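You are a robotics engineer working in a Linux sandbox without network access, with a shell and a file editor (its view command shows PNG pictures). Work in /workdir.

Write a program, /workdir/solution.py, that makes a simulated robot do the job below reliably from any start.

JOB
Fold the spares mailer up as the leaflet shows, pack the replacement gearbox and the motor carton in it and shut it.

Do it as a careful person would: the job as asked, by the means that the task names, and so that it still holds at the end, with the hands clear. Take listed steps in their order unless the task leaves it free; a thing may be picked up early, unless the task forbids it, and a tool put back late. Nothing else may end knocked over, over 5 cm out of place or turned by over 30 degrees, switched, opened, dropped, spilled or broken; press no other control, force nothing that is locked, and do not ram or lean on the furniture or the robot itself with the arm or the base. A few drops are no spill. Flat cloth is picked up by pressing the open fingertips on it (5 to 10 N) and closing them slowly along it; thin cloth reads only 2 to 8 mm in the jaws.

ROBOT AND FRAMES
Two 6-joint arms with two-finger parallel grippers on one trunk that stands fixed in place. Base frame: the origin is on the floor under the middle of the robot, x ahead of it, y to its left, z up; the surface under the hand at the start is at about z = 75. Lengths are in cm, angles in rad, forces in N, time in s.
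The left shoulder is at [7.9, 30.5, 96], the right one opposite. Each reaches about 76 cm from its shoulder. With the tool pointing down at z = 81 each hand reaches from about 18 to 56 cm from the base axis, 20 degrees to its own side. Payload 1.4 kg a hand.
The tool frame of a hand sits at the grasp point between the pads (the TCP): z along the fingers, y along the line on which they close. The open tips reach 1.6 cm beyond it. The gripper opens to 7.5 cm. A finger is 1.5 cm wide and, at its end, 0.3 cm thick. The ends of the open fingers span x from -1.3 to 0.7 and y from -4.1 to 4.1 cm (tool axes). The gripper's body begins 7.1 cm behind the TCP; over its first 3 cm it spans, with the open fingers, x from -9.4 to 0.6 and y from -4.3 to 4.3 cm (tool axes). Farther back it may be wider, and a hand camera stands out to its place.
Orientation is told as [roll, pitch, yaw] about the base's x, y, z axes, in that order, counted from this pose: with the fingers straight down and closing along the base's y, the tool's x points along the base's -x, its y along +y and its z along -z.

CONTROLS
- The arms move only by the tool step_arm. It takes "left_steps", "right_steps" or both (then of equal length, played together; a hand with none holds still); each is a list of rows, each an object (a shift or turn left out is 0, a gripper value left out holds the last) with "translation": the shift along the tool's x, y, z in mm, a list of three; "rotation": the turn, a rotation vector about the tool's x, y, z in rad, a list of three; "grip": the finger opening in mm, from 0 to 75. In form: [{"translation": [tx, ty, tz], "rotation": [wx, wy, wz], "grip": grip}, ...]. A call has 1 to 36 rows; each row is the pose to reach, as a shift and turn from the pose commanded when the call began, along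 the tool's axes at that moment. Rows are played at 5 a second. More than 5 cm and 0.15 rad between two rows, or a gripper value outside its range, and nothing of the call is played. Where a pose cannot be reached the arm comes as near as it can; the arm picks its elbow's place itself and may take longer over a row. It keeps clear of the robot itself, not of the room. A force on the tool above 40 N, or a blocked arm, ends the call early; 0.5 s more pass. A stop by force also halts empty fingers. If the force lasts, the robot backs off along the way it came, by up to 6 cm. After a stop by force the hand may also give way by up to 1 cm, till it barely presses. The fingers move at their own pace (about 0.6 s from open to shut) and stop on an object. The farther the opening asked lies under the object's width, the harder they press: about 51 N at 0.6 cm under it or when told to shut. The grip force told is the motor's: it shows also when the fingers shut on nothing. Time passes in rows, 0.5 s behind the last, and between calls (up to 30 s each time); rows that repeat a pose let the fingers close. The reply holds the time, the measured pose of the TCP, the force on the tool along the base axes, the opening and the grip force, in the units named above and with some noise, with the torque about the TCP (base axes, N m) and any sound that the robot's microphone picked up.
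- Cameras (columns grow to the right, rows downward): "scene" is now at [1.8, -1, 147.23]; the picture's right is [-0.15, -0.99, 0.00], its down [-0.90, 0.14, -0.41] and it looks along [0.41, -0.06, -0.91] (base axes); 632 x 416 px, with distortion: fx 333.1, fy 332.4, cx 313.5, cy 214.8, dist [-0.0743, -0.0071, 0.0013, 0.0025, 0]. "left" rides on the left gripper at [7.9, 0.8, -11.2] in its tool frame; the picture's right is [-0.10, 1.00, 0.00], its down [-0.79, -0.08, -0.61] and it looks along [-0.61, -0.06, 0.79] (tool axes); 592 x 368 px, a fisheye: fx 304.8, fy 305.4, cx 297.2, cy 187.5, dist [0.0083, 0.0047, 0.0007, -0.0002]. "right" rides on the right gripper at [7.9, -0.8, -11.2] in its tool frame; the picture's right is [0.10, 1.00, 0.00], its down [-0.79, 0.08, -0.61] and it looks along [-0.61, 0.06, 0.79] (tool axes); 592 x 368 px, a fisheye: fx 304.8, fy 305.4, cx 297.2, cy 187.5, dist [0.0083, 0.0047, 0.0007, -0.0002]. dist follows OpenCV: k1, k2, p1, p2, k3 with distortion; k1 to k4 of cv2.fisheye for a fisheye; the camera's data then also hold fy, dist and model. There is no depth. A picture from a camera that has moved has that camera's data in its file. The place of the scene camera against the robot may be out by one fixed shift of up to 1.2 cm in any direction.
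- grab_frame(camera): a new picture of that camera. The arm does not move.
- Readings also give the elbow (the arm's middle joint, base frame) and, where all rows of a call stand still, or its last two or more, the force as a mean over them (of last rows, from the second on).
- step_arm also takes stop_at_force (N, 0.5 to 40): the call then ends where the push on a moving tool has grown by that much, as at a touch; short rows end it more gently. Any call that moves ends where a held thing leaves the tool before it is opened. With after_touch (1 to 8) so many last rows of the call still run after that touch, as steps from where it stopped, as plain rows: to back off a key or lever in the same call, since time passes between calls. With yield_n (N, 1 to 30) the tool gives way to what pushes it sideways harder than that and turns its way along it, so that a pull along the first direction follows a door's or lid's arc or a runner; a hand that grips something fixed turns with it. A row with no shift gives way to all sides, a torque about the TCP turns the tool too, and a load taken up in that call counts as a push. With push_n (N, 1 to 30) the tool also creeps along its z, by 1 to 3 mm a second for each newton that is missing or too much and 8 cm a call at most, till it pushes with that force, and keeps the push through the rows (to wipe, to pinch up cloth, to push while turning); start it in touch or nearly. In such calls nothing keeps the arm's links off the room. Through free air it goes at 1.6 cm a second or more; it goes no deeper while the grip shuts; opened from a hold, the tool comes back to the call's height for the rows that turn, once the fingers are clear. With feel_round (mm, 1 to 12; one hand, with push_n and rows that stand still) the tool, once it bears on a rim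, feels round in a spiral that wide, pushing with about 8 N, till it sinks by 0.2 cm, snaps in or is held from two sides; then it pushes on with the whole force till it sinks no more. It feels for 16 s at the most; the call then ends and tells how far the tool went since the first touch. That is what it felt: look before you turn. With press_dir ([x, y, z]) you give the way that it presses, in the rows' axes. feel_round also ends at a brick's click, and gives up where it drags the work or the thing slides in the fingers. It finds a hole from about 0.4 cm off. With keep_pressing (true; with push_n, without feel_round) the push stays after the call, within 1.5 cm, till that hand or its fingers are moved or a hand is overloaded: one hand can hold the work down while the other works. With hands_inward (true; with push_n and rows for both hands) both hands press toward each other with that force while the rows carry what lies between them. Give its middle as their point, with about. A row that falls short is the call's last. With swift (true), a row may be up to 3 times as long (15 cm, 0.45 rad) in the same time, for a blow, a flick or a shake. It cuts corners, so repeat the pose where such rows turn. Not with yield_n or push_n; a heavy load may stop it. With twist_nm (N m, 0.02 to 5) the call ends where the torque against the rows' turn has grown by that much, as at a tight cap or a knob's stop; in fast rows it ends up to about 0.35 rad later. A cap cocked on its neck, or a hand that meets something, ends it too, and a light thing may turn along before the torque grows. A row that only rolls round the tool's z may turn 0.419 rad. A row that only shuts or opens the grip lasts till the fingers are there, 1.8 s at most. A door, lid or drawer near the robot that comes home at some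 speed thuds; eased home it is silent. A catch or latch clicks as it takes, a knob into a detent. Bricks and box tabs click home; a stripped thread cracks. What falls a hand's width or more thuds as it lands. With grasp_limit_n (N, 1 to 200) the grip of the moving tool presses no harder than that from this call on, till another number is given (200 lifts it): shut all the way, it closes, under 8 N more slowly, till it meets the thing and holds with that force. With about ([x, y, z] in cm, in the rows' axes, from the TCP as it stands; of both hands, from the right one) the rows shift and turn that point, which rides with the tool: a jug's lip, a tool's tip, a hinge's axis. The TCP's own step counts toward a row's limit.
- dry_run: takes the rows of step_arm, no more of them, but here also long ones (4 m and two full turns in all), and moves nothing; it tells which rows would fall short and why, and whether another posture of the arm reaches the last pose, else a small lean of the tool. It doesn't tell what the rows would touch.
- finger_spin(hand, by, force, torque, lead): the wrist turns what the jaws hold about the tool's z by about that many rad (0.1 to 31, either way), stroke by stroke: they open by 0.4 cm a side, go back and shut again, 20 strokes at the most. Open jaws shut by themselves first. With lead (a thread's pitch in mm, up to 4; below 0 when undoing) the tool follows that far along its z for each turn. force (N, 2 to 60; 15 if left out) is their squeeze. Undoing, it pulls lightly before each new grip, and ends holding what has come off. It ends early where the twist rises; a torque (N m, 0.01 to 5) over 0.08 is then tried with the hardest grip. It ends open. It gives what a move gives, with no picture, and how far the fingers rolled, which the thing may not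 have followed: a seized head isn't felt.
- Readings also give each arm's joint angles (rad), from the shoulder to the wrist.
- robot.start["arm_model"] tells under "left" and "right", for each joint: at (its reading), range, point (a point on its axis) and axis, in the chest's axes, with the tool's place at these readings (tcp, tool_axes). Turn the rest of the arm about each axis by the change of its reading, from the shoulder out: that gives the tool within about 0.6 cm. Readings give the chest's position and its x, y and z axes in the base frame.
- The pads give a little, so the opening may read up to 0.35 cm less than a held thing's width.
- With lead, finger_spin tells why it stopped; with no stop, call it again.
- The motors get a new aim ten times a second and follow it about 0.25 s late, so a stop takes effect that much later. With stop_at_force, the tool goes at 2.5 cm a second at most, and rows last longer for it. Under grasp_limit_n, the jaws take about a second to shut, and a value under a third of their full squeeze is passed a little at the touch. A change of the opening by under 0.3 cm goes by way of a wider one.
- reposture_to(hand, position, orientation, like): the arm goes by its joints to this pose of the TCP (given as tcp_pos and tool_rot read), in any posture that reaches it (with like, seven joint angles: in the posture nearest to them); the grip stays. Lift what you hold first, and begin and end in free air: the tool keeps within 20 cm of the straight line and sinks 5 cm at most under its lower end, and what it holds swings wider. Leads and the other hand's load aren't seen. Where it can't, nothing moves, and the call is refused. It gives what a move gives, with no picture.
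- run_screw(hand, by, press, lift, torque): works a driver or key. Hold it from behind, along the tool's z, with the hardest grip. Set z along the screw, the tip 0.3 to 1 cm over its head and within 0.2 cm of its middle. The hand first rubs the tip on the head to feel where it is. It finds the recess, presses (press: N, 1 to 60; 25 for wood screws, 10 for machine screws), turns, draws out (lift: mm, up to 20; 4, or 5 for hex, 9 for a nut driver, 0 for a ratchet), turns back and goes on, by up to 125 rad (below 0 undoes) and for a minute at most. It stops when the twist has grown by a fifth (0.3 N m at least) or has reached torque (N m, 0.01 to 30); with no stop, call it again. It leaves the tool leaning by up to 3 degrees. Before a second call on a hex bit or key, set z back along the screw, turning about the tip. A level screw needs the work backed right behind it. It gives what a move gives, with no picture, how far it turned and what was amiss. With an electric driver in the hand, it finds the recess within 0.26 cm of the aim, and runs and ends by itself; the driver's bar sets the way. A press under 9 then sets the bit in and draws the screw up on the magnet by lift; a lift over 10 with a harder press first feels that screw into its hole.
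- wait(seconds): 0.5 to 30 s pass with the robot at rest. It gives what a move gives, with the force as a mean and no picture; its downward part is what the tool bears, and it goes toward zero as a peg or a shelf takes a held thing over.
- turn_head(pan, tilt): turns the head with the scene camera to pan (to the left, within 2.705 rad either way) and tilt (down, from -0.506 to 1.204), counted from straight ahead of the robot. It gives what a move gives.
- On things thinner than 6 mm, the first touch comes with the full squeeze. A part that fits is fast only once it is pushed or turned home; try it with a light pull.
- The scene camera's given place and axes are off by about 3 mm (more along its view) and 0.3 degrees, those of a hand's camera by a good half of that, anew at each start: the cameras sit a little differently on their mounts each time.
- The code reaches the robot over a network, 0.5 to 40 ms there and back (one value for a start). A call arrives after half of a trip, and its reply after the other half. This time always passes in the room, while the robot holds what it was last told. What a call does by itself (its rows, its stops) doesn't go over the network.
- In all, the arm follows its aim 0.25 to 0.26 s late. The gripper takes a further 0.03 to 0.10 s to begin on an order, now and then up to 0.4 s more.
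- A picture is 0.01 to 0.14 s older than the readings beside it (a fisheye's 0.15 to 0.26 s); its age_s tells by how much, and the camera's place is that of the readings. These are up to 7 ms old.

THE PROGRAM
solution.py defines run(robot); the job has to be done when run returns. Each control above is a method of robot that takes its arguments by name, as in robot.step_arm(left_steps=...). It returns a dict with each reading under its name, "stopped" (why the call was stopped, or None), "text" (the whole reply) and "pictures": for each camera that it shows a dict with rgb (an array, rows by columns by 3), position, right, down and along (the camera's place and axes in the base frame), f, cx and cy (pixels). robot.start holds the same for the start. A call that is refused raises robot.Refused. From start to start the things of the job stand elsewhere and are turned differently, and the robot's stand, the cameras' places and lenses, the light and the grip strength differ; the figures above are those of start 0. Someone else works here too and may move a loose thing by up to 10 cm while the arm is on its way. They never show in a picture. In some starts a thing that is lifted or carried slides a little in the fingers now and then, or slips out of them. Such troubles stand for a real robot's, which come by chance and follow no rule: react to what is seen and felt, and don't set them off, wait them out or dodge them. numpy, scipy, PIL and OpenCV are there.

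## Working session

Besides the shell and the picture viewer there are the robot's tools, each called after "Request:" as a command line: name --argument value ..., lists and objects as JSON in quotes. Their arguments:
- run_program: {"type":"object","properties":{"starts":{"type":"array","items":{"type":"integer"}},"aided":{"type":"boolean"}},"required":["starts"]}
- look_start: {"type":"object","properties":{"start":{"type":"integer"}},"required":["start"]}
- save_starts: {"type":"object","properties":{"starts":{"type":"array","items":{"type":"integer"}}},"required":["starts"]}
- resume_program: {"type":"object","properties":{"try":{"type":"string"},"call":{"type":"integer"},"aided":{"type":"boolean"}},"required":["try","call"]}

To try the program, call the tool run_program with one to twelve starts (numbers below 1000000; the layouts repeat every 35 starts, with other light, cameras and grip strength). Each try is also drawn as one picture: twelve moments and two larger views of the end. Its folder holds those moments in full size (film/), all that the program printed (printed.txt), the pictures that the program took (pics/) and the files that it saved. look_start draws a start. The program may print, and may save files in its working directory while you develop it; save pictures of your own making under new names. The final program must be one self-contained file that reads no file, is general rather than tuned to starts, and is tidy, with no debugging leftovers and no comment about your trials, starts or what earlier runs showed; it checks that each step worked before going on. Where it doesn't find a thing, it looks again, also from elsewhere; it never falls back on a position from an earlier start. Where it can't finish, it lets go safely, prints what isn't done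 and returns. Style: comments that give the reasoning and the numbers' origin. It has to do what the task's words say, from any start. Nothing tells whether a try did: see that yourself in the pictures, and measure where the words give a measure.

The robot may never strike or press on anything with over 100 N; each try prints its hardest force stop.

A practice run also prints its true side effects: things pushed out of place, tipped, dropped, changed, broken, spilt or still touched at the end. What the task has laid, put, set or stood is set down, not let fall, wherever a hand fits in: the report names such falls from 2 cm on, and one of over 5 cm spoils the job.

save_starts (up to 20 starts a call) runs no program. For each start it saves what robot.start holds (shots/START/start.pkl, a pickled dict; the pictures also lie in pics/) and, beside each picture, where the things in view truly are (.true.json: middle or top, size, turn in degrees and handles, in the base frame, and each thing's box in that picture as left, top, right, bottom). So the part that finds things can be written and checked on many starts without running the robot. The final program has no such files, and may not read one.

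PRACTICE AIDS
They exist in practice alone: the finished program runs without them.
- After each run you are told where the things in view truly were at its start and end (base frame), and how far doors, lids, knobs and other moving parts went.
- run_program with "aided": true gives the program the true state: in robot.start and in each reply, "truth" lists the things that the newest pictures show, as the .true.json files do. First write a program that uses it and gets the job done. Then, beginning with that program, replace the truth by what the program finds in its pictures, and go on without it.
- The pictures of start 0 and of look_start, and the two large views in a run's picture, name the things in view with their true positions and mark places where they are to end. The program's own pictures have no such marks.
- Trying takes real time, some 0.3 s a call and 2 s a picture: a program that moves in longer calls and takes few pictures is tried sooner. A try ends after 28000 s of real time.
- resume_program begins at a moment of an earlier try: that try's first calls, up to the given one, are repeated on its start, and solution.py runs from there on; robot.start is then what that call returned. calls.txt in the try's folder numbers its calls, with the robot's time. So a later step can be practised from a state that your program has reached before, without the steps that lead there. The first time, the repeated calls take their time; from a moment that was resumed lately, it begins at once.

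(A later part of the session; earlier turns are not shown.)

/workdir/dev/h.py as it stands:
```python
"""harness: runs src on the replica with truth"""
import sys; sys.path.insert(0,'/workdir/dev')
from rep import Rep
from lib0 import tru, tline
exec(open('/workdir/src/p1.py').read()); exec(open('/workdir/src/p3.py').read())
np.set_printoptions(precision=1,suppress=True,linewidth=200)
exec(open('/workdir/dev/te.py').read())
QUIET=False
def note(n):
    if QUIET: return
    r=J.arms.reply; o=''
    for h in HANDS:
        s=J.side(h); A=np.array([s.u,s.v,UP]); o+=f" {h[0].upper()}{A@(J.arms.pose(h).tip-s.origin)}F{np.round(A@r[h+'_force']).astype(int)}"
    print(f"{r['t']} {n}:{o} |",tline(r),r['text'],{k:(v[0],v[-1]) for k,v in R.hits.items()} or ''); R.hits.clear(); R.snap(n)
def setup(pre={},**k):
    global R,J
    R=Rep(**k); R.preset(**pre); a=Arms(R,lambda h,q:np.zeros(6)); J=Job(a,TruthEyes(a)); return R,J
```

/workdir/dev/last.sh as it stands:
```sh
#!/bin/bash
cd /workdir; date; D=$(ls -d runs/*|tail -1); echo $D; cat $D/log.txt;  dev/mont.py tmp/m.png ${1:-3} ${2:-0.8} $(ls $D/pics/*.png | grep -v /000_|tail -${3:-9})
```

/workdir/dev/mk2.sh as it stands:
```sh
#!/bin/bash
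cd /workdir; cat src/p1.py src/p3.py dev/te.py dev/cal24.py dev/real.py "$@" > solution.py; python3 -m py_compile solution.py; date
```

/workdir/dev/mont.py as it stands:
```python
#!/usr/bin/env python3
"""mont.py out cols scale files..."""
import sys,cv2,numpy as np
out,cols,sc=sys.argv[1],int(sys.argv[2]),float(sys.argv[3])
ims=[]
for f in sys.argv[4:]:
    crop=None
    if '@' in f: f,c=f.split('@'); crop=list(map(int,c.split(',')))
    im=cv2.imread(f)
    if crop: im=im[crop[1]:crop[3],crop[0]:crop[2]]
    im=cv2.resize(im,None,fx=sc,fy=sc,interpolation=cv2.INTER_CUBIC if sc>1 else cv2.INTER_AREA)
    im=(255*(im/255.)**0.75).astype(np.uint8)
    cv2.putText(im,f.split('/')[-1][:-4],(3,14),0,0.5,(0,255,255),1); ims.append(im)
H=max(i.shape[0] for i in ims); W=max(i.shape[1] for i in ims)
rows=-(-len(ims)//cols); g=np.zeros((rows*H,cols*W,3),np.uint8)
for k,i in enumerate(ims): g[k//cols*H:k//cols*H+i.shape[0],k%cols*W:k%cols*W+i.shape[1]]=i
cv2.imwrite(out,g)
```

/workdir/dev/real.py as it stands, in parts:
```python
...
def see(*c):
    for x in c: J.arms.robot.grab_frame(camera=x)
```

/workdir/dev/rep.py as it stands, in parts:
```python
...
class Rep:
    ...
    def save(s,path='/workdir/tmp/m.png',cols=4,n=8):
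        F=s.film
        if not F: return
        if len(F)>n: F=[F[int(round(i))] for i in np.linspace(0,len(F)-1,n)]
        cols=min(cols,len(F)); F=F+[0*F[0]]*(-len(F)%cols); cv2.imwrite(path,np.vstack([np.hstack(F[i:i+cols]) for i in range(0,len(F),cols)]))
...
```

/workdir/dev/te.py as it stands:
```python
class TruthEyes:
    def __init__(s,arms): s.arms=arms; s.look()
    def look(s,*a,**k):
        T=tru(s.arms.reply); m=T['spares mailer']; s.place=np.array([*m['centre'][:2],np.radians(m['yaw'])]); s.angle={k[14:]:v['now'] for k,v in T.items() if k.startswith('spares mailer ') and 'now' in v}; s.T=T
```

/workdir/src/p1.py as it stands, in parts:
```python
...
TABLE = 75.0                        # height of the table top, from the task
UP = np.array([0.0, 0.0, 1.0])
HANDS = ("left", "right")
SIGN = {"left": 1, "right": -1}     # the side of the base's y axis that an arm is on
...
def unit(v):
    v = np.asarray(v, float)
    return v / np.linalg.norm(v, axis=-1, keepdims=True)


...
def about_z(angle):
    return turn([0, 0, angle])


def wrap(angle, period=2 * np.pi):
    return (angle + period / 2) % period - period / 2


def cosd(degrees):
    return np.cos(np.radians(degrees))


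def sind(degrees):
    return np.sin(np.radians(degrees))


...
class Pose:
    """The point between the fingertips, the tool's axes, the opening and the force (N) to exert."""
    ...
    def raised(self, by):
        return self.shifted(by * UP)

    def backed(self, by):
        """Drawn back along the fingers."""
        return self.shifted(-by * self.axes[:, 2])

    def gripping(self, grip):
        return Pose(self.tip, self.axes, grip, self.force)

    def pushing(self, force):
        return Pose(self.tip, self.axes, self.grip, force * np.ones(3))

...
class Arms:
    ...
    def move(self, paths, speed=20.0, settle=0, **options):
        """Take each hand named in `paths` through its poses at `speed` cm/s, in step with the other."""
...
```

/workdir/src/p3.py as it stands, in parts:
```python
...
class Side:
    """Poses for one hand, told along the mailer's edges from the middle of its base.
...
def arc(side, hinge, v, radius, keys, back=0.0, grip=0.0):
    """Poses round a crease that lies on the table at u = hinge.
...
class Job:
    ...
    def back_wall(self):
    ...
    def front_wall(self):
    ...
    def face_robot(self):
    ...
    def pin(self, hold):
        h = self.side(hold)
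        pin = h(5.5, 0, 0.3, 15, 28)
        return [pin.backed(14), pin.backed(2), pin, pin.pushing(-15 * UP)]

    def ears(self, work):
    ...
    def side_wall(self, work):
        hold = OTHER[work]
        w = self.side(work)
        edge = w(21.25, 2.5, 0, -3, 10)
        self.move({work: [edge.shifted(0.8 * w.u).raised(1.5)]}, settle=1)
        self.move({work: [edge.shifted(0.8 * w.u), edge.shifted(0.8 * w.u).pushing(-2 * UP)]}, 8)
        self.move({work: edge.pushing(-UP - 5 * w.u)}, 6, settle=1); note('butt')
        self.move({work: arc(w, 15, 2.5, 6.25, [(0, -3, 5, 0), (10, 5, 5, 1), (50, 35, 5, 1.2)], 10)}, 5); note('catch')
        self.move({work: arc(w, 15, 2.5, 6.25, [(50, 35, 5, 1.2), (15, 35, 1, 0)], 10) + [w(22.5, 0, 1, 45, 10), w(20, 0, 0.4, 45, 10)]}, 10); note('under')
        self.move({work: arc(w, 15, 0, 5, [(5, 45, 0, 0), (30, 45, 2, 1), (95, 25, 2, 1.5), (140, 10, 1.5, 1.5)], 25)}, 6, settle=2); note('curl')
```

View /workdir/tmp/m.png

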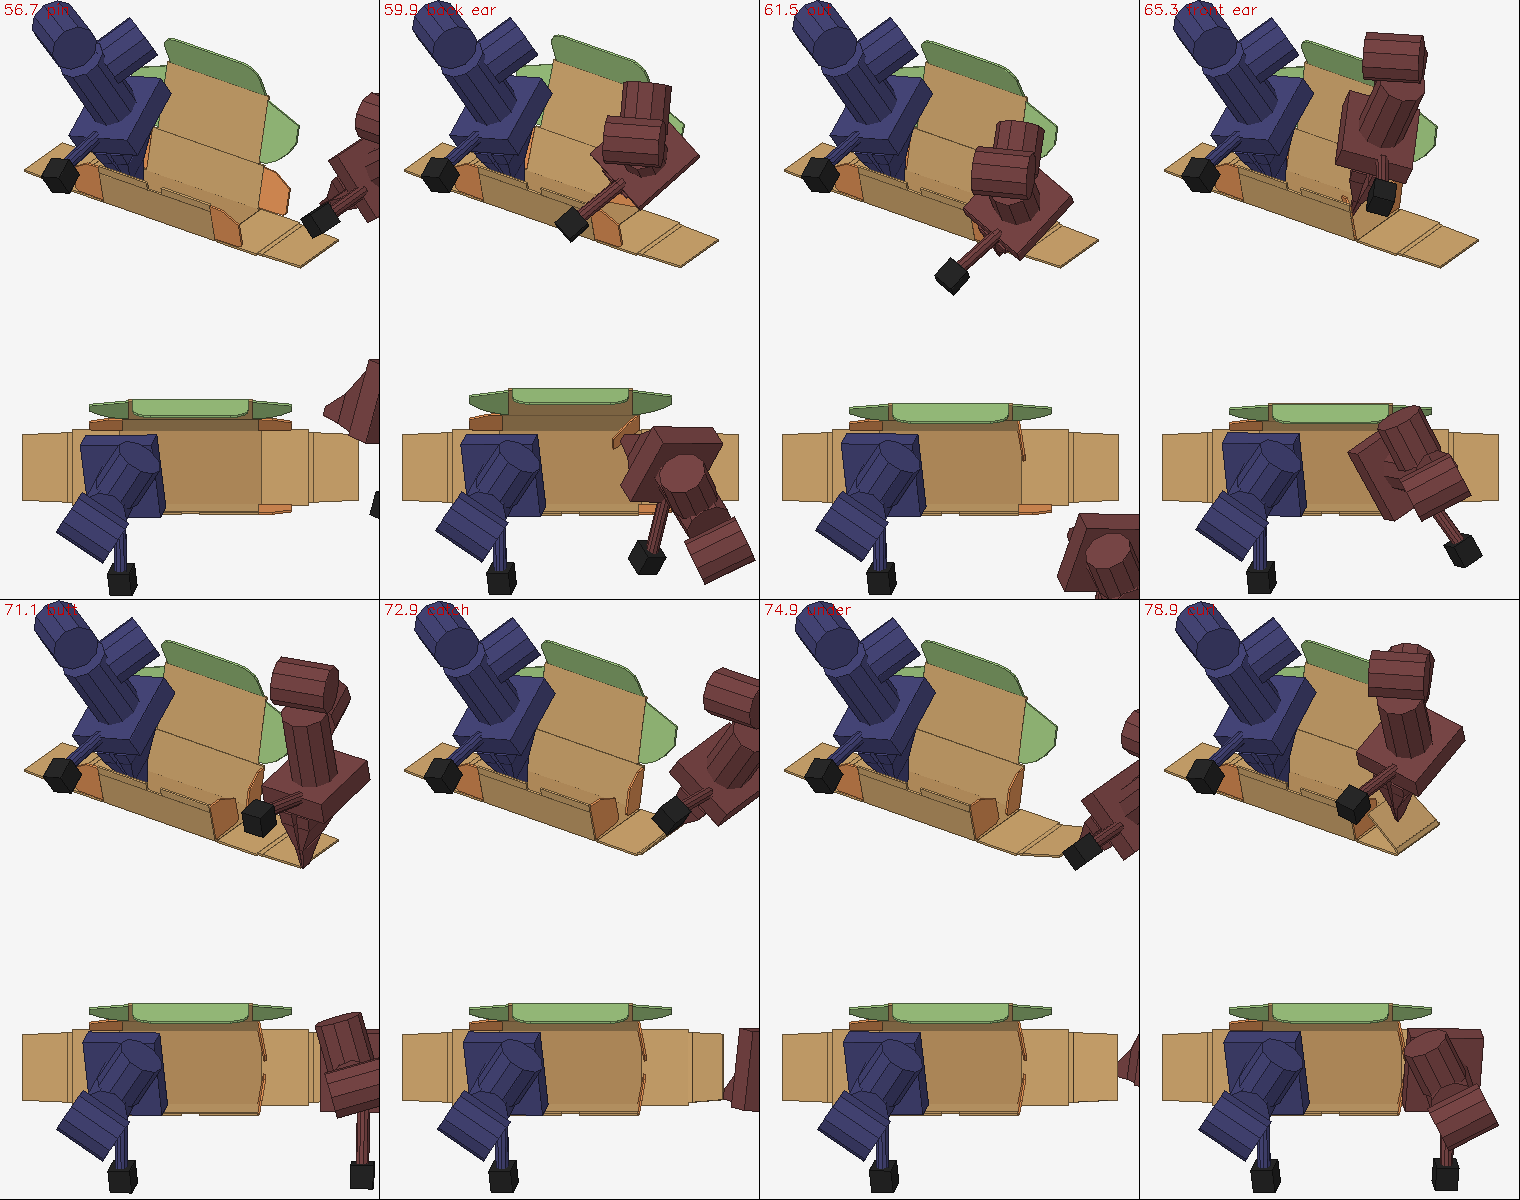

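```bash
cd /workdir && python3 - <<'E'
s=open('src/p3.py').read()
s=s[:s.index("        self.move({work: arc(w, 15, 0, 5, [(5, 45")]+'''        self.move({work: arc(w, 8.83, 0, 11.1, [(2, 45, 0, 0), (20, 55, 0, 0.6), (65, 55, 0, 0.6), (30, 50, 0.5, 0.3)], 15)}, 15); note('raise')
        self.move({work: arc(w, 15, 0, 5.2, [(60, 45, 0, 0), (95, 25, 2, 1.5), (155, 10, 1, 1.5)], 25)}, 8, settle=1); note('curl')

        def astride(angle, radius, out, grip, push=0.0):
            pose = w(8.83 + radius * cosd(angle) - grip / 2 * cosd(out), 0, radius * sind(angle) + grip / 2 * sind(out), out, 25, grip)
            return pose.pushing(-push * w.u)
        self.move({work: arc(w, 15, 0, 5.2, [(150, 10, 0, 1), (90, 25, 0, 0), (60, 40, 0, 0)], 25) + [w(20, 0, 8, 50, 25), astride(5, 6.5, 55, 7.5).backed(6), astride(5, 5.5, 55, 7.5)]}, 15); note('astride')
        self.move({work: [astride(30, 4.6, 55, 7.5), astride(60, 4.2, 55, 7.5, 1), astride(88, 4, 50, 7.5, 2)]}, 6); note('up')
        self.move({work: [astride(88, 3.8, 30, 6.5, 2), astride(88, 3.5, 20, 5, 1), astride(88, 3.2, 12, 3.5, 1), astride(88, 3, 5, 2, 1)]}, 5); note('in')
        self.move({work: [astride(88, 3, 0, 0.9, 1).gripping(0)]}, 5, settle=3); note('squeeze')
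        self.move({work: [astride(88, 3, 0, 0.9).gripping(3.5)] * 2 + [astride(88, 3, 0, 0.9).gripping(3.5).backed(6)]}); note('off')

    def swing(self, goal):
        """Slide the flat blank toward the place `goal` with a fingertip of each hand."""
        place = self.eyes.place
        swing = np.clip(wrap(goal[2] - place[2]), -1.1, 1.1)
        middle = lambda p: np.array([p[0], p[1], TABLE + 0.3]) + about_z(p[2]) @ [0, 3, 0]
        start, end = middle(place), middle([goal[0], goal[1], place[2] + swing])
        paths = {}
        for hand in HANDS:
            axes = Side(hand, [0, 0, 0])(0, 0, 0, 18, 28).axes
            path = [Pose(start + k * (end - start) + about_z((k - 0.5) * swing) @ [0, 9 * SIGN[hand], 0], about_z((k - 0.5) * swing * 0.5) @ axes) for k in np.linspace(0, 1, 5)]
            drag = lambda a, b: 2.5 * unit(b.tip - a.tip) - 6 * UP
            paths[hand] = [path[0].raised(5), path[0].raised(1.5), path[0], path[0].pushing(-6 * UP)], [b.pushing(drag(a, b)) for a, b in zip(path, path[1:])], [path[-1].pushing(-6 * UP), path[-1], path[-1].raised(4)]
        for k, speed in enumerate((15, 8, 15)):
            self.move({hand: paths[hand][k] for hand in HANDS}, speed)
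        note('swing')
'''
open('src/p3.py','w').write(s)
E
cat > tmp/t.py <<'E'
exec(open('/workdir/dev/h.py').read())
R,J=setup(pose=(37.6,-1.3,-107),items=((55.8,15.9,77),(53,-25,6)),edge=25)
for k in range(3): J.swing([38,2,np.pi]); J.eyes.look()
R,J=setup(pose=(40,0,-90),items=((45,45,0),(45,-45,0)),pre=dict(F=140,B=140,T=75,rfe=140,rbe=140)); R.views=[(0,0)]
J.move({'left':J.pin('left')}); J.side_wall('right'); R.save(n=12)
E
python3 tmp/t.py
```

```text
7.9 swing: L[ 8.9 -3.   4.3]F[-1  1 -1] R[8.3 1.2 4.2]F[ 1 -1 -2] | M[38.16, 0.1, 75.13] -140.5 tilt0   
13.7 swing: L[ 3.6 -6.6  4.3]F[ 0  1 -1] R[5.7 8.6 4.2]F[ 1  0 -2] | M[38.64, 0.64, 75.13] -154.4 tilt0   
18.7 swing: L[ 5.6 -4.   4.3]F[ 0  1 -1] R[8.6 6.8 4.2]F[ 1  0 -2] | M[38.67, 1.07, 75.13] -160.7 tilt0   
7.7 butt: L[5.6 0.6 0.6]F[ 2  3 21] R[21.3  2.6  0.1]F[7 3 2] | M[40.05, 0.01, 75.13] -90.0 tilt0 F=77 B=79 T=37 rfe=77 rbe=77  
9.5 catch: L[5.7 0.6 0.6]F[ 2  3 21] R[19.2  2.8  4.6]F[ 4 -1  4] | M[40.01, 0.08, 75.13] -90.3 tilt0 F=77 B=79 T=37 rfe=77 rbe=77 rt=22 ri=28  
11.5 under: L[5.7 0.5 0.6]F[ 2  3 20] R[20.2 -0.2  0.5]F[ 2 -1  2] | M[39.99, 0.1, 75.13] -90.4 tilt0 F=77 B=79 T=37 rfe=77 rbe=77 rt=6 ri=10  
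14.1 raise: L[5.6 0.5 0.6]F[ 2  2 20] R[18.1  0.1  5.8]F[-2  3  1] | M[39.91, 0.09, 75.12] -91.0 tilt0 F=77 B=79 T=37 rfe=77 rbe=77 ro=25 rt=7 ri=11  
16.9 curl: L[5.6 0.4 0.6]F[ 1  2 20] R[13.9  0.4  2. ]F[10  2  8] | M[39.86, 0.12, 75.13] -91.4 tilt0 F=77 B=78 T=37 rfe=77 rbe=78 ro=37 rt=58 ri=18  
20.5 astride: L[5.5 0.3 0.6]F[ 1  2 19] R[12.2  0.3  3.7]F[2 2 3] | M[39.82, 0.13, 75.12] -91.7 tilt0 F=77 B=79 T=37 rfe=77 rbe=77 ro=26 rt=28 ri=9  
22.5 up: L[5.5 0.3 0.6]F[ 1  2 19] R[7.3 0.  6.5]F[6 3 1] | M[39.8, 0.15, 75.14] -91.8 tilt0 F=77 B=77 T=37 rfe=84 rbe=84 ro=77 rt=27 ri=10  
24.5 in: L[5.6 0.2 0.6]F[ 1  2 19] R[ 8.5 -0.1  3.3]F[4 3 2] | M[39.89, 0.37, 75.13] -91.7 tilt0 F=76 B=77 T=37 rfe=80 rbe=80 ro=61 rt=24 ri=82  
25.7 squeeze: L[5.6 0.2 0.6]F[ 1  2 19] R[ 8.8 -0.1  3. ]F[3 1 0] | M[39.88, 0.36, 75.13] -91.8 tilt0 F=77 B=77 T=37 rfe=80 rbe=80 ro=59 rt=31 ri=80  
26.9 off: L[5.3 0.8 1.5]F[ 5  6 28] R[7.9 1.9 6.7]F[ -4  -8 -12] | M[38.83, 0.11, 76.75] -96.6 tilt8 F=77 B=77 T=37 rfe=80 rbe=80 lo=5 ro=62 lt=3 rt=16 ri=78  
```

View /workdir/tmp/m.png

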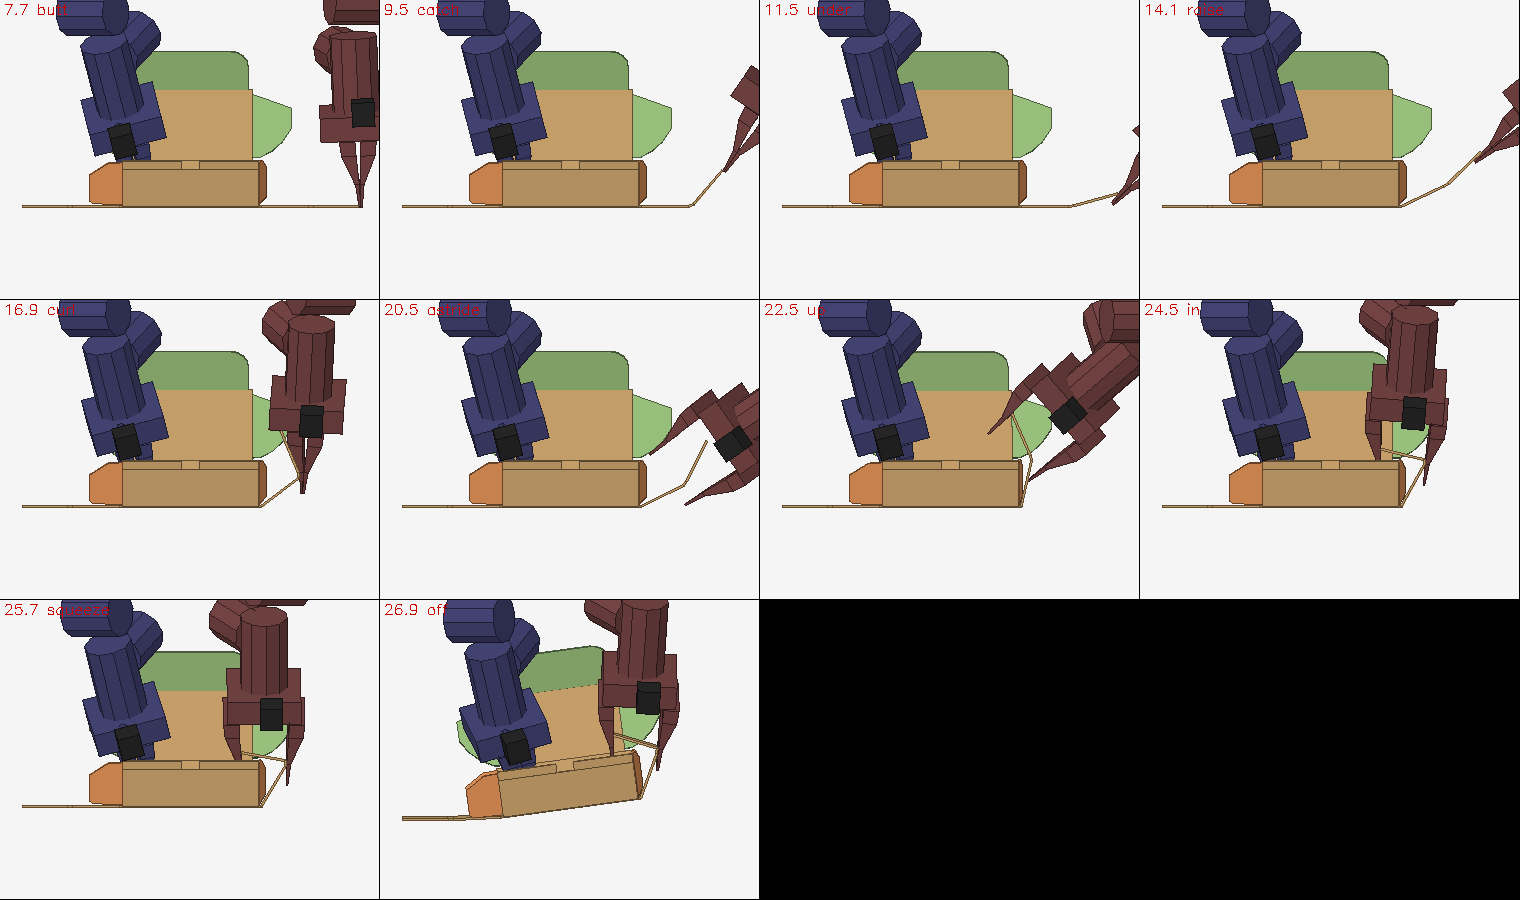

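```bash
cd /workdir && python3 - <<'E'
s=open('src/p3.py').read()
a=s.index("        self.move({work: arc(w, 8.83, 0, 11.1"); b=s.index("    def swing")
s=s[:a]+'''        self.move({work: arc(w, 15, 0, 4.8, [(5, 45, 0, 0), (30, 45, 0.8, 1), (95, 25, 0.8, 1.5), (162, 15, 0.5, 1.6)], 25)}, 8, settle=1); note('curl')
        grasp = w(15, 0, 4, 0, 25, 5.5)
        self.move({work: arc(w, 15, 0, 4.8, [(160, 15, 0, 1), (80, 20, 0, 0)], 25) + [w(17, 1, 8, 10, 25), grasp.backed(4.5), grasp]}, 15); note('around')
        self.move({work: grasp.gripping(0)}, settle=1)
        lifted = lambda a: w(8.83 + 6 * cosd(a + 3) - 3.3 * sind(a / 4), 0, 6 * sind(a + 3) + 3.6, -a / 4, 28).pushing(UP * a / 60)
        self.move({work: [lifted(a) for a in (20, 40, 62)]}, 8); note('raise')

        def astride(angle, radius, out, grip, push=0.0):
            pose = w(8.83 + radius * cosd(angle) - grip / 2 * cosd(out), 0.5, radius * sind(angle) + grip / 2 * sind(out), out, 30, grip)
            return pose.pushing(-push * w.u)
        free = lifted(30).gripping(5).pushing(0)
        self.move({work: [lifted(30), free, free, free.backed(5).gripping(7.5), astride(10, 6, 50, 7.5).backed(4), astride(10, 5, 55, 7.5)]}, 15); note('astride')
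        self.move({work: [astride(30, 4.6, 55, 7.5), astride(60, 4.2, 55, 7.5, 1), astride(88, 4, 55, 7.5, 2.5)]}, 6); note('up')
        self.move({work: [astride(88, 4, 50, 5, 2.5), astride(88, 3.8, 30, 4.3, 2.5)]}, 5); note('in')
        self.move({work: [astride(88, 3.5, 15, 3.5, 2), astride(88, 3.2, 5, 2, 2)]}, 5); note('in')
        self.move({work: [astride(88, 3, 0, 0.9, 1).gripping(0)]}, 5, settle=3); note('squeeze')
        self.move({work: [astride(88, 3, 0, 0.9).gripping(3.5)] * 2 + [astride(88, 3, 0, 0.9).gripping(3.5).backed(6)]}); note('off')

'''+s[b:]
open('src/p3.py','w').write(s)
E
sed -i '2,3d' tmp/t.py; python3 tmp/t.py
```

```text
7.7 butt: L[5.6 0.6 0.6]F[ 2  3 21] R[21.3  2.6  0.1]F[7 3 2] | M[40.05, 0.01, 75.13] -90.0 tilt0 F=77 B=79 T=37 rfe=77 rbe=77  
9.5 catch: L[5.7 0.6 0.6]F[ 2  3 21] R[19.2  2.8  4.6]F[ 4 -1  4] | M[40.01, 0.08, 75.13] -90.3 tilt0 F=77 B=79 T=37 rfe=77 rbe=77 rt=22 ri=28  
11.5 under: L[5.7 0.5 0.6]F[ 2  3 20] R[20.2 -0.2  0.5]F[ 2 -1  2] | M[39.99, 0.1, 75.13] -90.4 tilt0 F=77 B=79 T=37 rfe=77 rbe=77 rt=6 ri=10  
15.9 curl: L[5.6 0.4 0.6]F[ 1  2 20] R[11.3  0.   1.5]F[4 2 4] | M[39.89, 0.16, 75.13] -91.0 tilt0 F=77 B=79 T=37 rfe=90 rbe=90 rt=140 ri=31  
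19.1 around: L[5.6 0.4 0.6]F[ 1  2 20] R[14.8  0.5  3.9]F[0 3 1] | M[39.87, 0.18, 75.13] -91.1 tilt0 F=77 B=79 T=37 rfe=80 rbe=80 rt=80 ri=11  
21.5 raise: L[5.5 0.3 0.6]F[ 1  2 19] R[11.   0.2  8.7]F[ 4  2 -3] | M[39.94, 0.12, 75.13] -90.7 tilt0 F=77 B=78 T=37 rfe=79 rbe=79 ro=56 rt=50  
25.1 astride: L[5.4 0.2 0.6]F[ 1  2 19] R[11.8  0.6  3.9]F[2 2 3] | M[39.9, 0.13, 75.13] -90.9 tilt0 F=77 B=79 T=37 rfe=79 rbe=79 ro=23 rt=81 ri=11  
27.1 up: L[5.4 0.2 0.6]F[ 1  2 18] R[7.  0.6 6.8]F[4 1 0] | M[39.86, 0.16, 75.13] -91.1 tilt0 F=77 B=77 T=37 rfe=88 rbe=88 ro=88 rt=79 ri=11  
28.5 in: L[5.4 0.2 0.6]F[ 1  1 18] R[7.  0.7 5.1]F[6 2 2] | M[39.84, 0.19, 75.13] -91.3 tilt0 F=77 B=78 LID=0 T=37 rfe=93 rbe=92 ro=91 rt=80 ri=16  
29.9 in: L[5.4 0.2 0.6]F[ 1  1 18] R[7.8 0.6 4.2]F[6 5 6] | M[39.84, 0.21, 75.13] -91.3 tilt0 F=78 B=78 LID=1 T=37 rfe=89 rbe=89 ro=90 rt=88 ri=66  
31.3 squeeze: L[5.4 0.2 0.6]F[ 1  1 18] R[8.4 0.5 4. ]F[4 5 7] | M[39.88, 0.21, 75.14] -91.0 tilt0 F=78 B=79 T=37 rfe=88 rbe=88 ro=89 rt=90 ri=92 sound: a click 
32.5 off: L[5.4 0.1 0.6]F[ 1  1 18] R[8.2 3.2 8.3]F[-1 -3  0] | M[39.87, 0.22, 75.13] -91.0 tilt0 F=78 B=79 LID=1 T=37 rfe=88 rbe=88 ro=88 rt=89 ri=89  
```

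View /workdir/tmp/m.png

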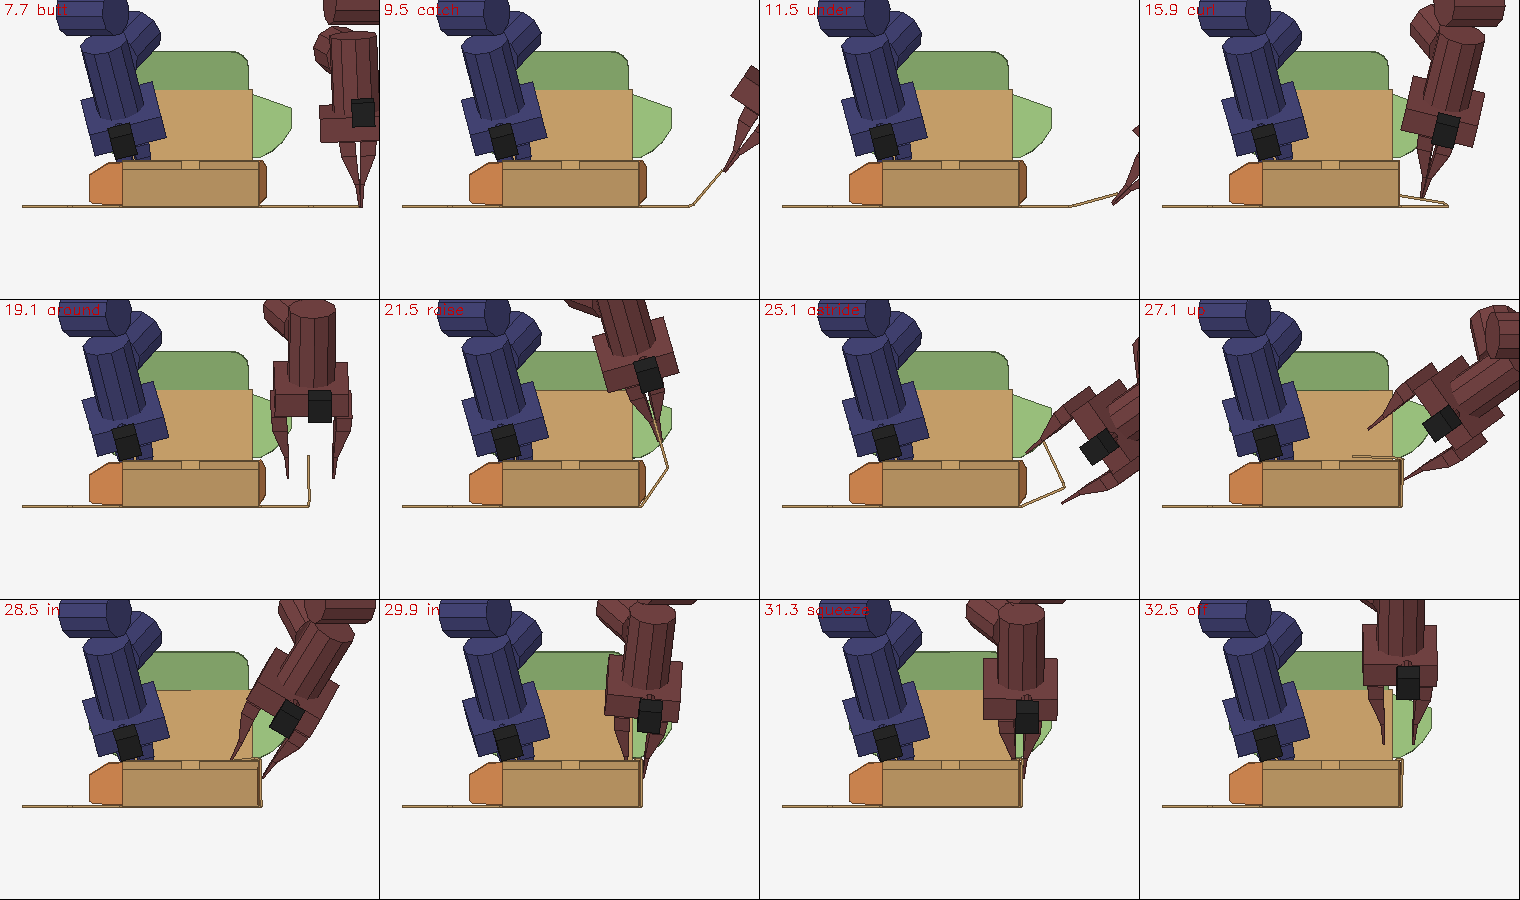

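```bash
cd /workdir && sed -i 's/\[0, 9 \* SIGN\[hand\], 0\]/[0, 10.5 * SIGN[hand], 0]/; s/@ \[0, 3, 0\]/@ [0, 1, 0]/; s/2.5 \* unit(b.tip - a.tip) - 6 \* UP/3.5 * unit(b.tip - a.tip) - 5 * UP/' src/p3.py && cat > dev/e10.py <<'E'
def run(robot):
    J=setup(robot); look=lambda:(see('scene'),J.eyes.look())
    for k in range(5):
        J.swing([39,2,np.pi]); look()
        if abs(wrap(J.eyes.place[2]-np.pi))<.15: break
    J.back_wall(); look(); J.front_wall(); look(); J.face_robot(); look()
    J.ears('right'); look(); see('right'); J.side_wall('right'); look(); see('right','left')
E
dev/mk2.sh dev/e10.py
```

```text
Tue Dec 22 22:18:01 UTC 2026
```

Request:
run_program --starts '[24]' --aided true

```text
start 24: the program ran to its end; ended at 124 s after 71 calls; force stops 0; side effects: none; picture: runs/015_start24/film.png
truly, at the start (base frame, cm): spares mailer middle [37.6, -1.3, 75.1], turned -107.0 degrees; replacement gearbox middle [55.8, 15.9, 76.0], turned 77.0 degrees; spares mailer inside top [38.0, -1.4, 75.3], turned -107.0 degrees; motor carton middle [53.0, -25.1, 76.0], turned 6.0 degrees; spares mailer right inner wall middle [32.2, -18.7, 75.1], turned to -0.0 degrees (shut 90.0, open 0.0); spares mailer left inner wall middle [43.0, 16.2, 75.1], turned to -0.0 degrees (shut 90.0, open 0.0); clipboard middle [45.5, 71.0, 75.9], turned -84.0 degrees; spares mailer left front ear middle [33.6, 11.0, 75.1], turned to -0.0 degrees (shut 90.0, open 0.0); spares mailer right wall top middle [33.2, -15.7, 75.1], turned to -0.0 degrees (shut 90.0, open 0.0); spares mailer left wall top middle [42.1, 13.1, 75.1], turned to -0.0 degrees (shut 90.0, open 0.0); packing box middle [-7.0, 63.0, 79.0], turned 3.0 degrees; spares mailer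 left outer wall middle [41.1, 10.0, 75.1], turned to -0.0 degrees (shut 90.0, open 0.0); spares mailer right outer wall middle [34.1, -12.6, 75.1], turned to -0.0 degrees (shut 90.0, open 0.0); packing box lid middle [-7.5, 72.0, 89.0], turned to 105.0 degrees (shut 0.0, open 120.0); spares mailer right back ear middle [41.6, -13.5, 75.1], turned to 0.0 degrees (shut 90.0, open 0.0)
truly, at the end (base frame, cm): spares mailer middle [33.9, 2.2, 75.2], turned -127.0 degrees; replacement gearbox middle [55.8, 15.9, 76.0], turned 77.0 degrees; spares mailer inside top [34.2, 1.9, 75.3], turned -127.0 degrees; motor carton middle [53.0, -25.1, 76.0], turned 6.0 degrees; spares mailer front wall middle [27.8, 6.7, 75.2], turned to 0.0 degrees (shut 90.0, open 0.0); spares mailer back wall middle [40.0, -2.4, 75.2], turned to -0.0 degrees (shut 90.0, open 0.0); spares mailer left outer wall middle [40.9, 11.6, 75.2], turned to 0.0 degrees (shut 90.0, open 0.0); spares mailer left front ear middle [34.2, 15.0, 75.2], turned to 0.0 degrees (shut 90.0, open 0.0); spares mailer left back ear middle [46.1, 6.2, 75.2], turned to 0.2 degrees (shut 90.0, open 0.0); spares mailer right outer wall middle [26.9, -7.3, 75.2], turned to 0.0 degrees (shut 90.0, open 0.0); spares mailer left wall top middle [42.9, 14.3, 75.2], turned to 0.1 degrees (shut 90.0, open 0.0); spares mailer right front ear middle [21.7, -1.9, 75.2], turned to 0.1 degrees (shut 90.0, open 0.0); spares mailer right back ear middle [33.6, -10.7, 75.2], turned to 0.2 degrees (shut 90.0, open 0.0); spares mailer lid middle [46.0, -6.8, 75.2], turned to 0.0 degrees (shut 90.0, open 0.0); spares mailer right wall top middle [24.9, -10.0, 75.2], turned to -0.0 degrees (shut 90.0, open 0.0); spares mailer left inner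 wall middle [44.8, 16.8, 75.2], turned to 0.0 degrees (shut 90.0, open 0.0)
truly, parts that move: spares mailer right inner wall turns from 90 (shut) to 0 (open) degrees: -0 at the start, -0 to -0 on the way, -0 at the end; spares mailer left inner wall turns from 90 (shut) to 0 (open) degrees: -0 at the start, -0 to -0 on the way, 0 at the end; spares mailer left front ear turns from 90 (shut) to 0 (open) degrees: -0 at the start, -0 to -0 on the way, 0 at the end; spares mailer right wall top turns from 90 (shut) to 0 (open) degrees: -0 at the start, -0 to -0 on the way, -0 at the end; spares mailer left wall top turns from 90 (shut) to 0 (open) degrees: -0 at the start, -0 to 0.1 on the way, 0.1 at the end; spares mailer left outer wall turns from 90 (shut) to 0 (open) degrees: -0 at the start, -0 to -0 on the way, 0 at the end; spares mailer right outer wall turns from 90 (shut) to 0 (open) degrees: -0 at the start, -0 to -0 on the way, 0 at the end; packing box lid turns from 0 (shut) to 120 (open) degrees: 105 at the start, 105 to 105 on the way, 105 at the end
```

```bash
cd /workdir && dev/last.sh 3 0.8 9 | cut -c1-260
```

```text
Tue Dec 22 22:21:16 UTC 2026
runs/015_start24
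   ! 4.6 ["left hand out of reach, approached as far as the arm can: row 20 (row 20: the arm would meet the robot's body; short by 0.8 cm and 0.035 rad)"]
   ! 7.3 ["right hand out of reach, approached as far as the arm can: row 11 (row 11: the arm would meet the robot's body; short by 0.4 cm and 0.017 rad)"]
9.1 swing: L[12.1 -3.5  6. ]F[ 1 -1 -2] R[ 7.6 -0.3  4.3]F[-2  0 -3] | M[33.9, 2.2, 75.2] -127.0 tilt0 
   ! 10.8 ["left hand out of reach, approached as far as the arm can: row 6 (row 6: the arm would meet the robot's body; short by 1.3 cm and 0.0 rad)"]
15.7 swing: L[11.9 -4.8 13.7]F[ 0  1 -3] R[ 5.2 -9.1  9.7]F[-1  0 -2] | M[33.9, 2.2, 75.2] -127.0 tilt0 
23.2 swing: L[12.  -4.8 13.6]F[ 0  0 -3] R[ 5.4 -9.1  9.6]F[ 0  0 -3] | M[33.9, 2.2, 75.2] -127.0 tilt0 
30.6 swing: L[11.9 -4.7 13.5]F[-2  4 -2] R[ 5.3 -9.1  9.7]F[-1 -1 -3] | M[33.9, 2.2, 75.2] -127.0 tilt0 
38.2 swing: L[11.7 -4.8 13.6]F[ 1  0 -1] R[ 5.3 -9.2  9.6]F[-5  0 -3] | M[33.9, 2.2, 75.2] -127.0 tilt0 
45.2 butt: L[ 3.7 -3.8  4.4]F[-1  2  0] R[17.2 -4.   4.4]F[0 0 0] | M[33.9, 2.2, 75.2] -127.0 tilt0 
47.8 tuck: L[ 3.6 -3.8  4.4]F[-1  2  1] R[16.6 -3.4  9.4]F[0 1 1] | M[33.9, 2.2, 75.2] -127.0 tilt0 
   ! 49.5 ['right hand out of reach, approached as far as the arm can: row 6 (row 6: joint 3 at its end (1 is at the shoulder); short by 0.6 cm and 0.122 rad)']
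49.5 around: L[ 3.6 -3.8  4.4]F[-1  2  1] R[22.  -3.4  8.7]F[ 2 -5  2] | M[33.9, 2.2, 75.2] -127.0 tilt0 
   ! 53.8 ['right hand out of reach, approached as far as the arm can: row 12 (row 12: joint 4 at its end (1 is at the shoulder); short by 1.4 cm and 0.07 rad)']
53.8 carry: L[ 3.6 -3.8  4.4]F[-1  3  0] R[ 6.1 -2.3 24.7]F[ 7 -2 -5] | M[33.9, 2.2, 75.2] -127.0 tilt0 
   ! 57.7 ["right hand out of reach, approached as far as the arm can: row 15 (row 15: the arm would meet the robot's body; short by 0.4 cm and 0.017 rad)"]
57.7 under: L[ 6.2 -1.  11. ]F[-3  6  0] R[22.9 -3.5 17.2]F[ 2 -2  1] | M[33.9, 2.2, 75.2] -127.0 tilt0 
61.3 140: L[ 6.2 -1.  11. ]F[0 2 0] R[ 6.4 -3.3 13.7]F[3 1 0] | M[33.9, 2.2, 75.2] -127.0 tilt0 
63.8 off: L[ 6.2 -1.  11. ]F[-2  1  0] R[18.7 -3.4 18.9]F[-2 -2  4] | M[33.9, 2.2, 75.2] -127.0 tilt0 
   ! 65.8 ['right hand out of reach, approached as far as the arm can: row 6 (row 6: joint 4 at its end (1 is at the shoulder); short by 1.2 cm and 0.052 rad)']
65.8 pre: L[ 4.8 -0.4 16.1]F[-6  7  0] R[25.4  7.1 25.7]F[ 0 -1 -1] | M[33.9, 2.2, 75.2] -127.0 tilt0 
70.0 butt: L[-2.4  0.1 16.1]F[ 1  0 -1] R[31.1  6.9 17.4]F[1 1 1] | M[33.9, 2.2, 75.2] -127.0 tilt0 
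   ! 71.8 ['left hand out of reach, approached as far as the arm can: row 6 (row 6: joint 4 at its end (1 is at the shoulder); short by 0.3 cm and 0.052 rad)']
71.8 catch: L[-0.9  0.5 20. ]F[-1  0  1] R[31.1  6.9 17.4]F[1 1 1] | M[33.9, 2.2, 75.2] -127.0 tilt0 
   ! 73.4 ['left hand out of reach, approached as far as the arm can: row 5 (row 5: joint 4 at its end (1 is at the shoulder); short by 0.7 cm and 0.052 rad)']
73.4 under: L[ 1.2 -0.6 14.5]F[-6  6  1] R[31.1  6.9 17.4]F[0 1 1] | M[33.9, 2.2, 75.2] -127.0 tilt0 
   ! 74.4 ['left hand out of reach, approached as far as the arm can: row 2 (row 2: joint 4 at its end (1 is at the shoulder); short by 1.1 cm and 0.017 rad)']
74.4 140: L[ 1.1 -0.5 15.1]F[ 1 -1  0] R[31.1  6.9 17.4]F[0 1 0] | M[33.9, 2.2, 75.2] -127.0 tilt0 
   ! 75.1 ['left hand out of reach, approached as far as the arm can: row 1 (row 1: joint 4 at its end (1 is at the shoulder); short by 1.6 cm and 0.052 rad)']
75.1 off: L[ 1.2 -0.6 15.3]F[ 6 -6 -3] R[31.1  6.9 17.4]F[1 1 0] | M[33.9, 2.2, 75.2] -127.0 tilt0 
   ! 76.7 ['right hand out of reach, approached as far as the arm can: row 5 (row 5: joint 4 at its end (1 is at the shoulder); short by 2.6 cm and 0.052 rad)']
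78.0 pinch: L[ 1.1 -0.6 15.3]F[ 1 -2  0] R[23.7  6.1 28.1]F[ 1  1 -1] | M[33.9, 2.2, 75.2] -127.0 tilt0 
80.6 turned: L[ 1.1 -0.6 15.3]F[ 1 -1  0] R[24.6  2.3 26.9]F[-1  0  1] | M[33.9, 2.2, 75.2] -127.0 tilt0 
   ! 83.4 ['right hand out of reach, approached as far as the arm can: row 1 (row 1: joint 4 at its end (1 is at the shoulder); short by 1.9 cm and 0.07 rad)']
83.4 pin: L[ 0.2  0.1 17.2]F[ 1 -1  0] R[27.7  2.3 32.4]F[-2  1  1] | M[33.9, 2.2, 75.2] -127.0 tilt0 
   ! 86.5 ['right hand out of reach, approached as far as the arm can: row 13 (row 13: joint 4 at its end (1 is at the shoulder); short by 1.3 cm and 0.122 rad)']
86.5 back ear: L[ 0.2  0.1 17.2]F[ 1 -1  0] R[26.5 11.1 27.5]F[-1 -1  0] | M[33.9, 2.2, 75.2] -127.0 tilt0 
   ! 87.3 ['right hand out of reach, approached as far as the arm can: row 1 (row 1: joint 4 at its end (1 is at the shoulder); short by 1.9 cm and 0.052 rad)']
87.3 out: L[ 0.2  0.1 17.2]F[ 2 -1  0] R[26.9 10.9 27.6]F[-2 -3 -2] | M[33.9, 2.2, 75.2] -127.0 tilt0 
91.6 front ear: L[ 0.2  0.1 17.2]F[ 0 -1  0] R[16.3 14.5 26.4]F[ 1 -1 -1] | M[33.9, 2.2, 75.2] -127.0 tilt0 
94.3 out: L[ 0.2  0.1 17.2]F[ 1 -1 -1] R[22.6  9.5 31.4]F[ 3  1 -5] | M[33.9, 2.2, 75.2] -127.0 tilt0 
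   ! 95.1 ['right hand out of reach, approached as far as the arm can: row 1 (row 1: joint 4 at its end (1 is at the shoulder); short by 0.4 cm and 0.017 rad)']
97.9 butt: L[ 0.2  0.1 17.3]F[ 1  0 -1] R[19.3 11.5 30.7]F[ 1 -2 -1] | M[33.9, 2.2, 75.2] -127.0 tilt0 
100.3 catch: L[ 0.2  0.1 17.3]F[0 0 0] R[21.  10.4 35.8]F[-1  2  2] | M[33.9, 2.2, 75.2] -127.0 tilt0 
102.6 under: L[ 0.2  0.1 17.3]F[ 1 -1  0] R[20.3  7.4 30.3]F[ 0 -1  1] | M[33.9, 2.2, 75.2] -127.0 tilt0 
107.0 curl: L[ 0.2  0.1 17.3]F[ 0  0 -1] R[13.9 12.9 32. ]F[ 0 -1 -2] | M[33.9, 2.2, 75.2] -127.0 tilt0 
   ! 110.2 ['right hand out of reach, approached as far as the arm can: row 11 (row 11: joint 4 at its end (1 is at the shoulder); short by 1.2 cm and 0.087 rad)']
110.2 around: L[ 0.2  0.1 17.3]F[ 0 -1 -1] R[20.   9.6 37.7]F[ 0 -1 -2] | M[33.9, 2.2, 75.2] -127.0 tilt0 
   ! 112.3 ['right hand out of reach, approached as far as the arm can: row 1 (row 1: joint 4 at its end (1 is at the shoulder); short by 1.0 cm and 0.052 rad)']
112.3 raise: L[ 0.2  0.1 17.3]F[ 0  0 -1] R[20.   9.6 37.8]F[ 0  1 -1] | M[33.9, 2.2, 75.2] -127.0 tilt0 
   ! 115.7 ['right hand out of reach, approached as far as the arm can: row 14 (row 14: joint 2 at its end (1 is at the shoulder); short by 0.8 cm and 0.087 rad)']
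115.7 astride: L[ 0.2  0.1 17.3]F[ 0 -1  0] R[22.8 10.7 33.4]F[0 3 3] | M[33.9, 2.2, 75.2] -127.0 tilt0 
117.9 up: L[ 0.2  0.1 17.3]F[ 1 -1 -1] R[20.4 13.2 39.2]F[ 1 -3 -6] | M[33.9, 2.2, 75.2] -127.0 tilt0 
119.5 in: L[ 0.2  0.1 17.3]F[ 0 -1  0] R[19.5 14.1 37.9]F[-1 -1  2] | M[33.9, 2.2, 75.2] -127.0 tilt0 
121.1 in: L[ 0.2  0.1 17.3]F[ 0 -1  0] R[19.5 14.1 35.4]F[-2 -2 -2] | M[33.9, 2.2, 75.2] -127.0 tilt0 
122.6 squeeze: L[ 0.2  0.1 17.3]F[ 1 -1  0] R[20.2 13.3 34.5]F[ 0 -2 -1] | M[33.9, 2.2, 75.2] -127.0 tilt0 
   ! 123.9 ['right hand out of reach, approached as far as the arm can: row 4 (row 4: joint 4 at its end (1 is at the shoulder); short by 2.8 cm and 0.0 rad)']
123.9 off: L[ 0.2  0.1 17.3]F[ 1 -1  0] R[22.6 12.8 36.8]F[ 0 -1 -2] | M[33.9, 2.2, 75.2] -127.0 tilt0 
```

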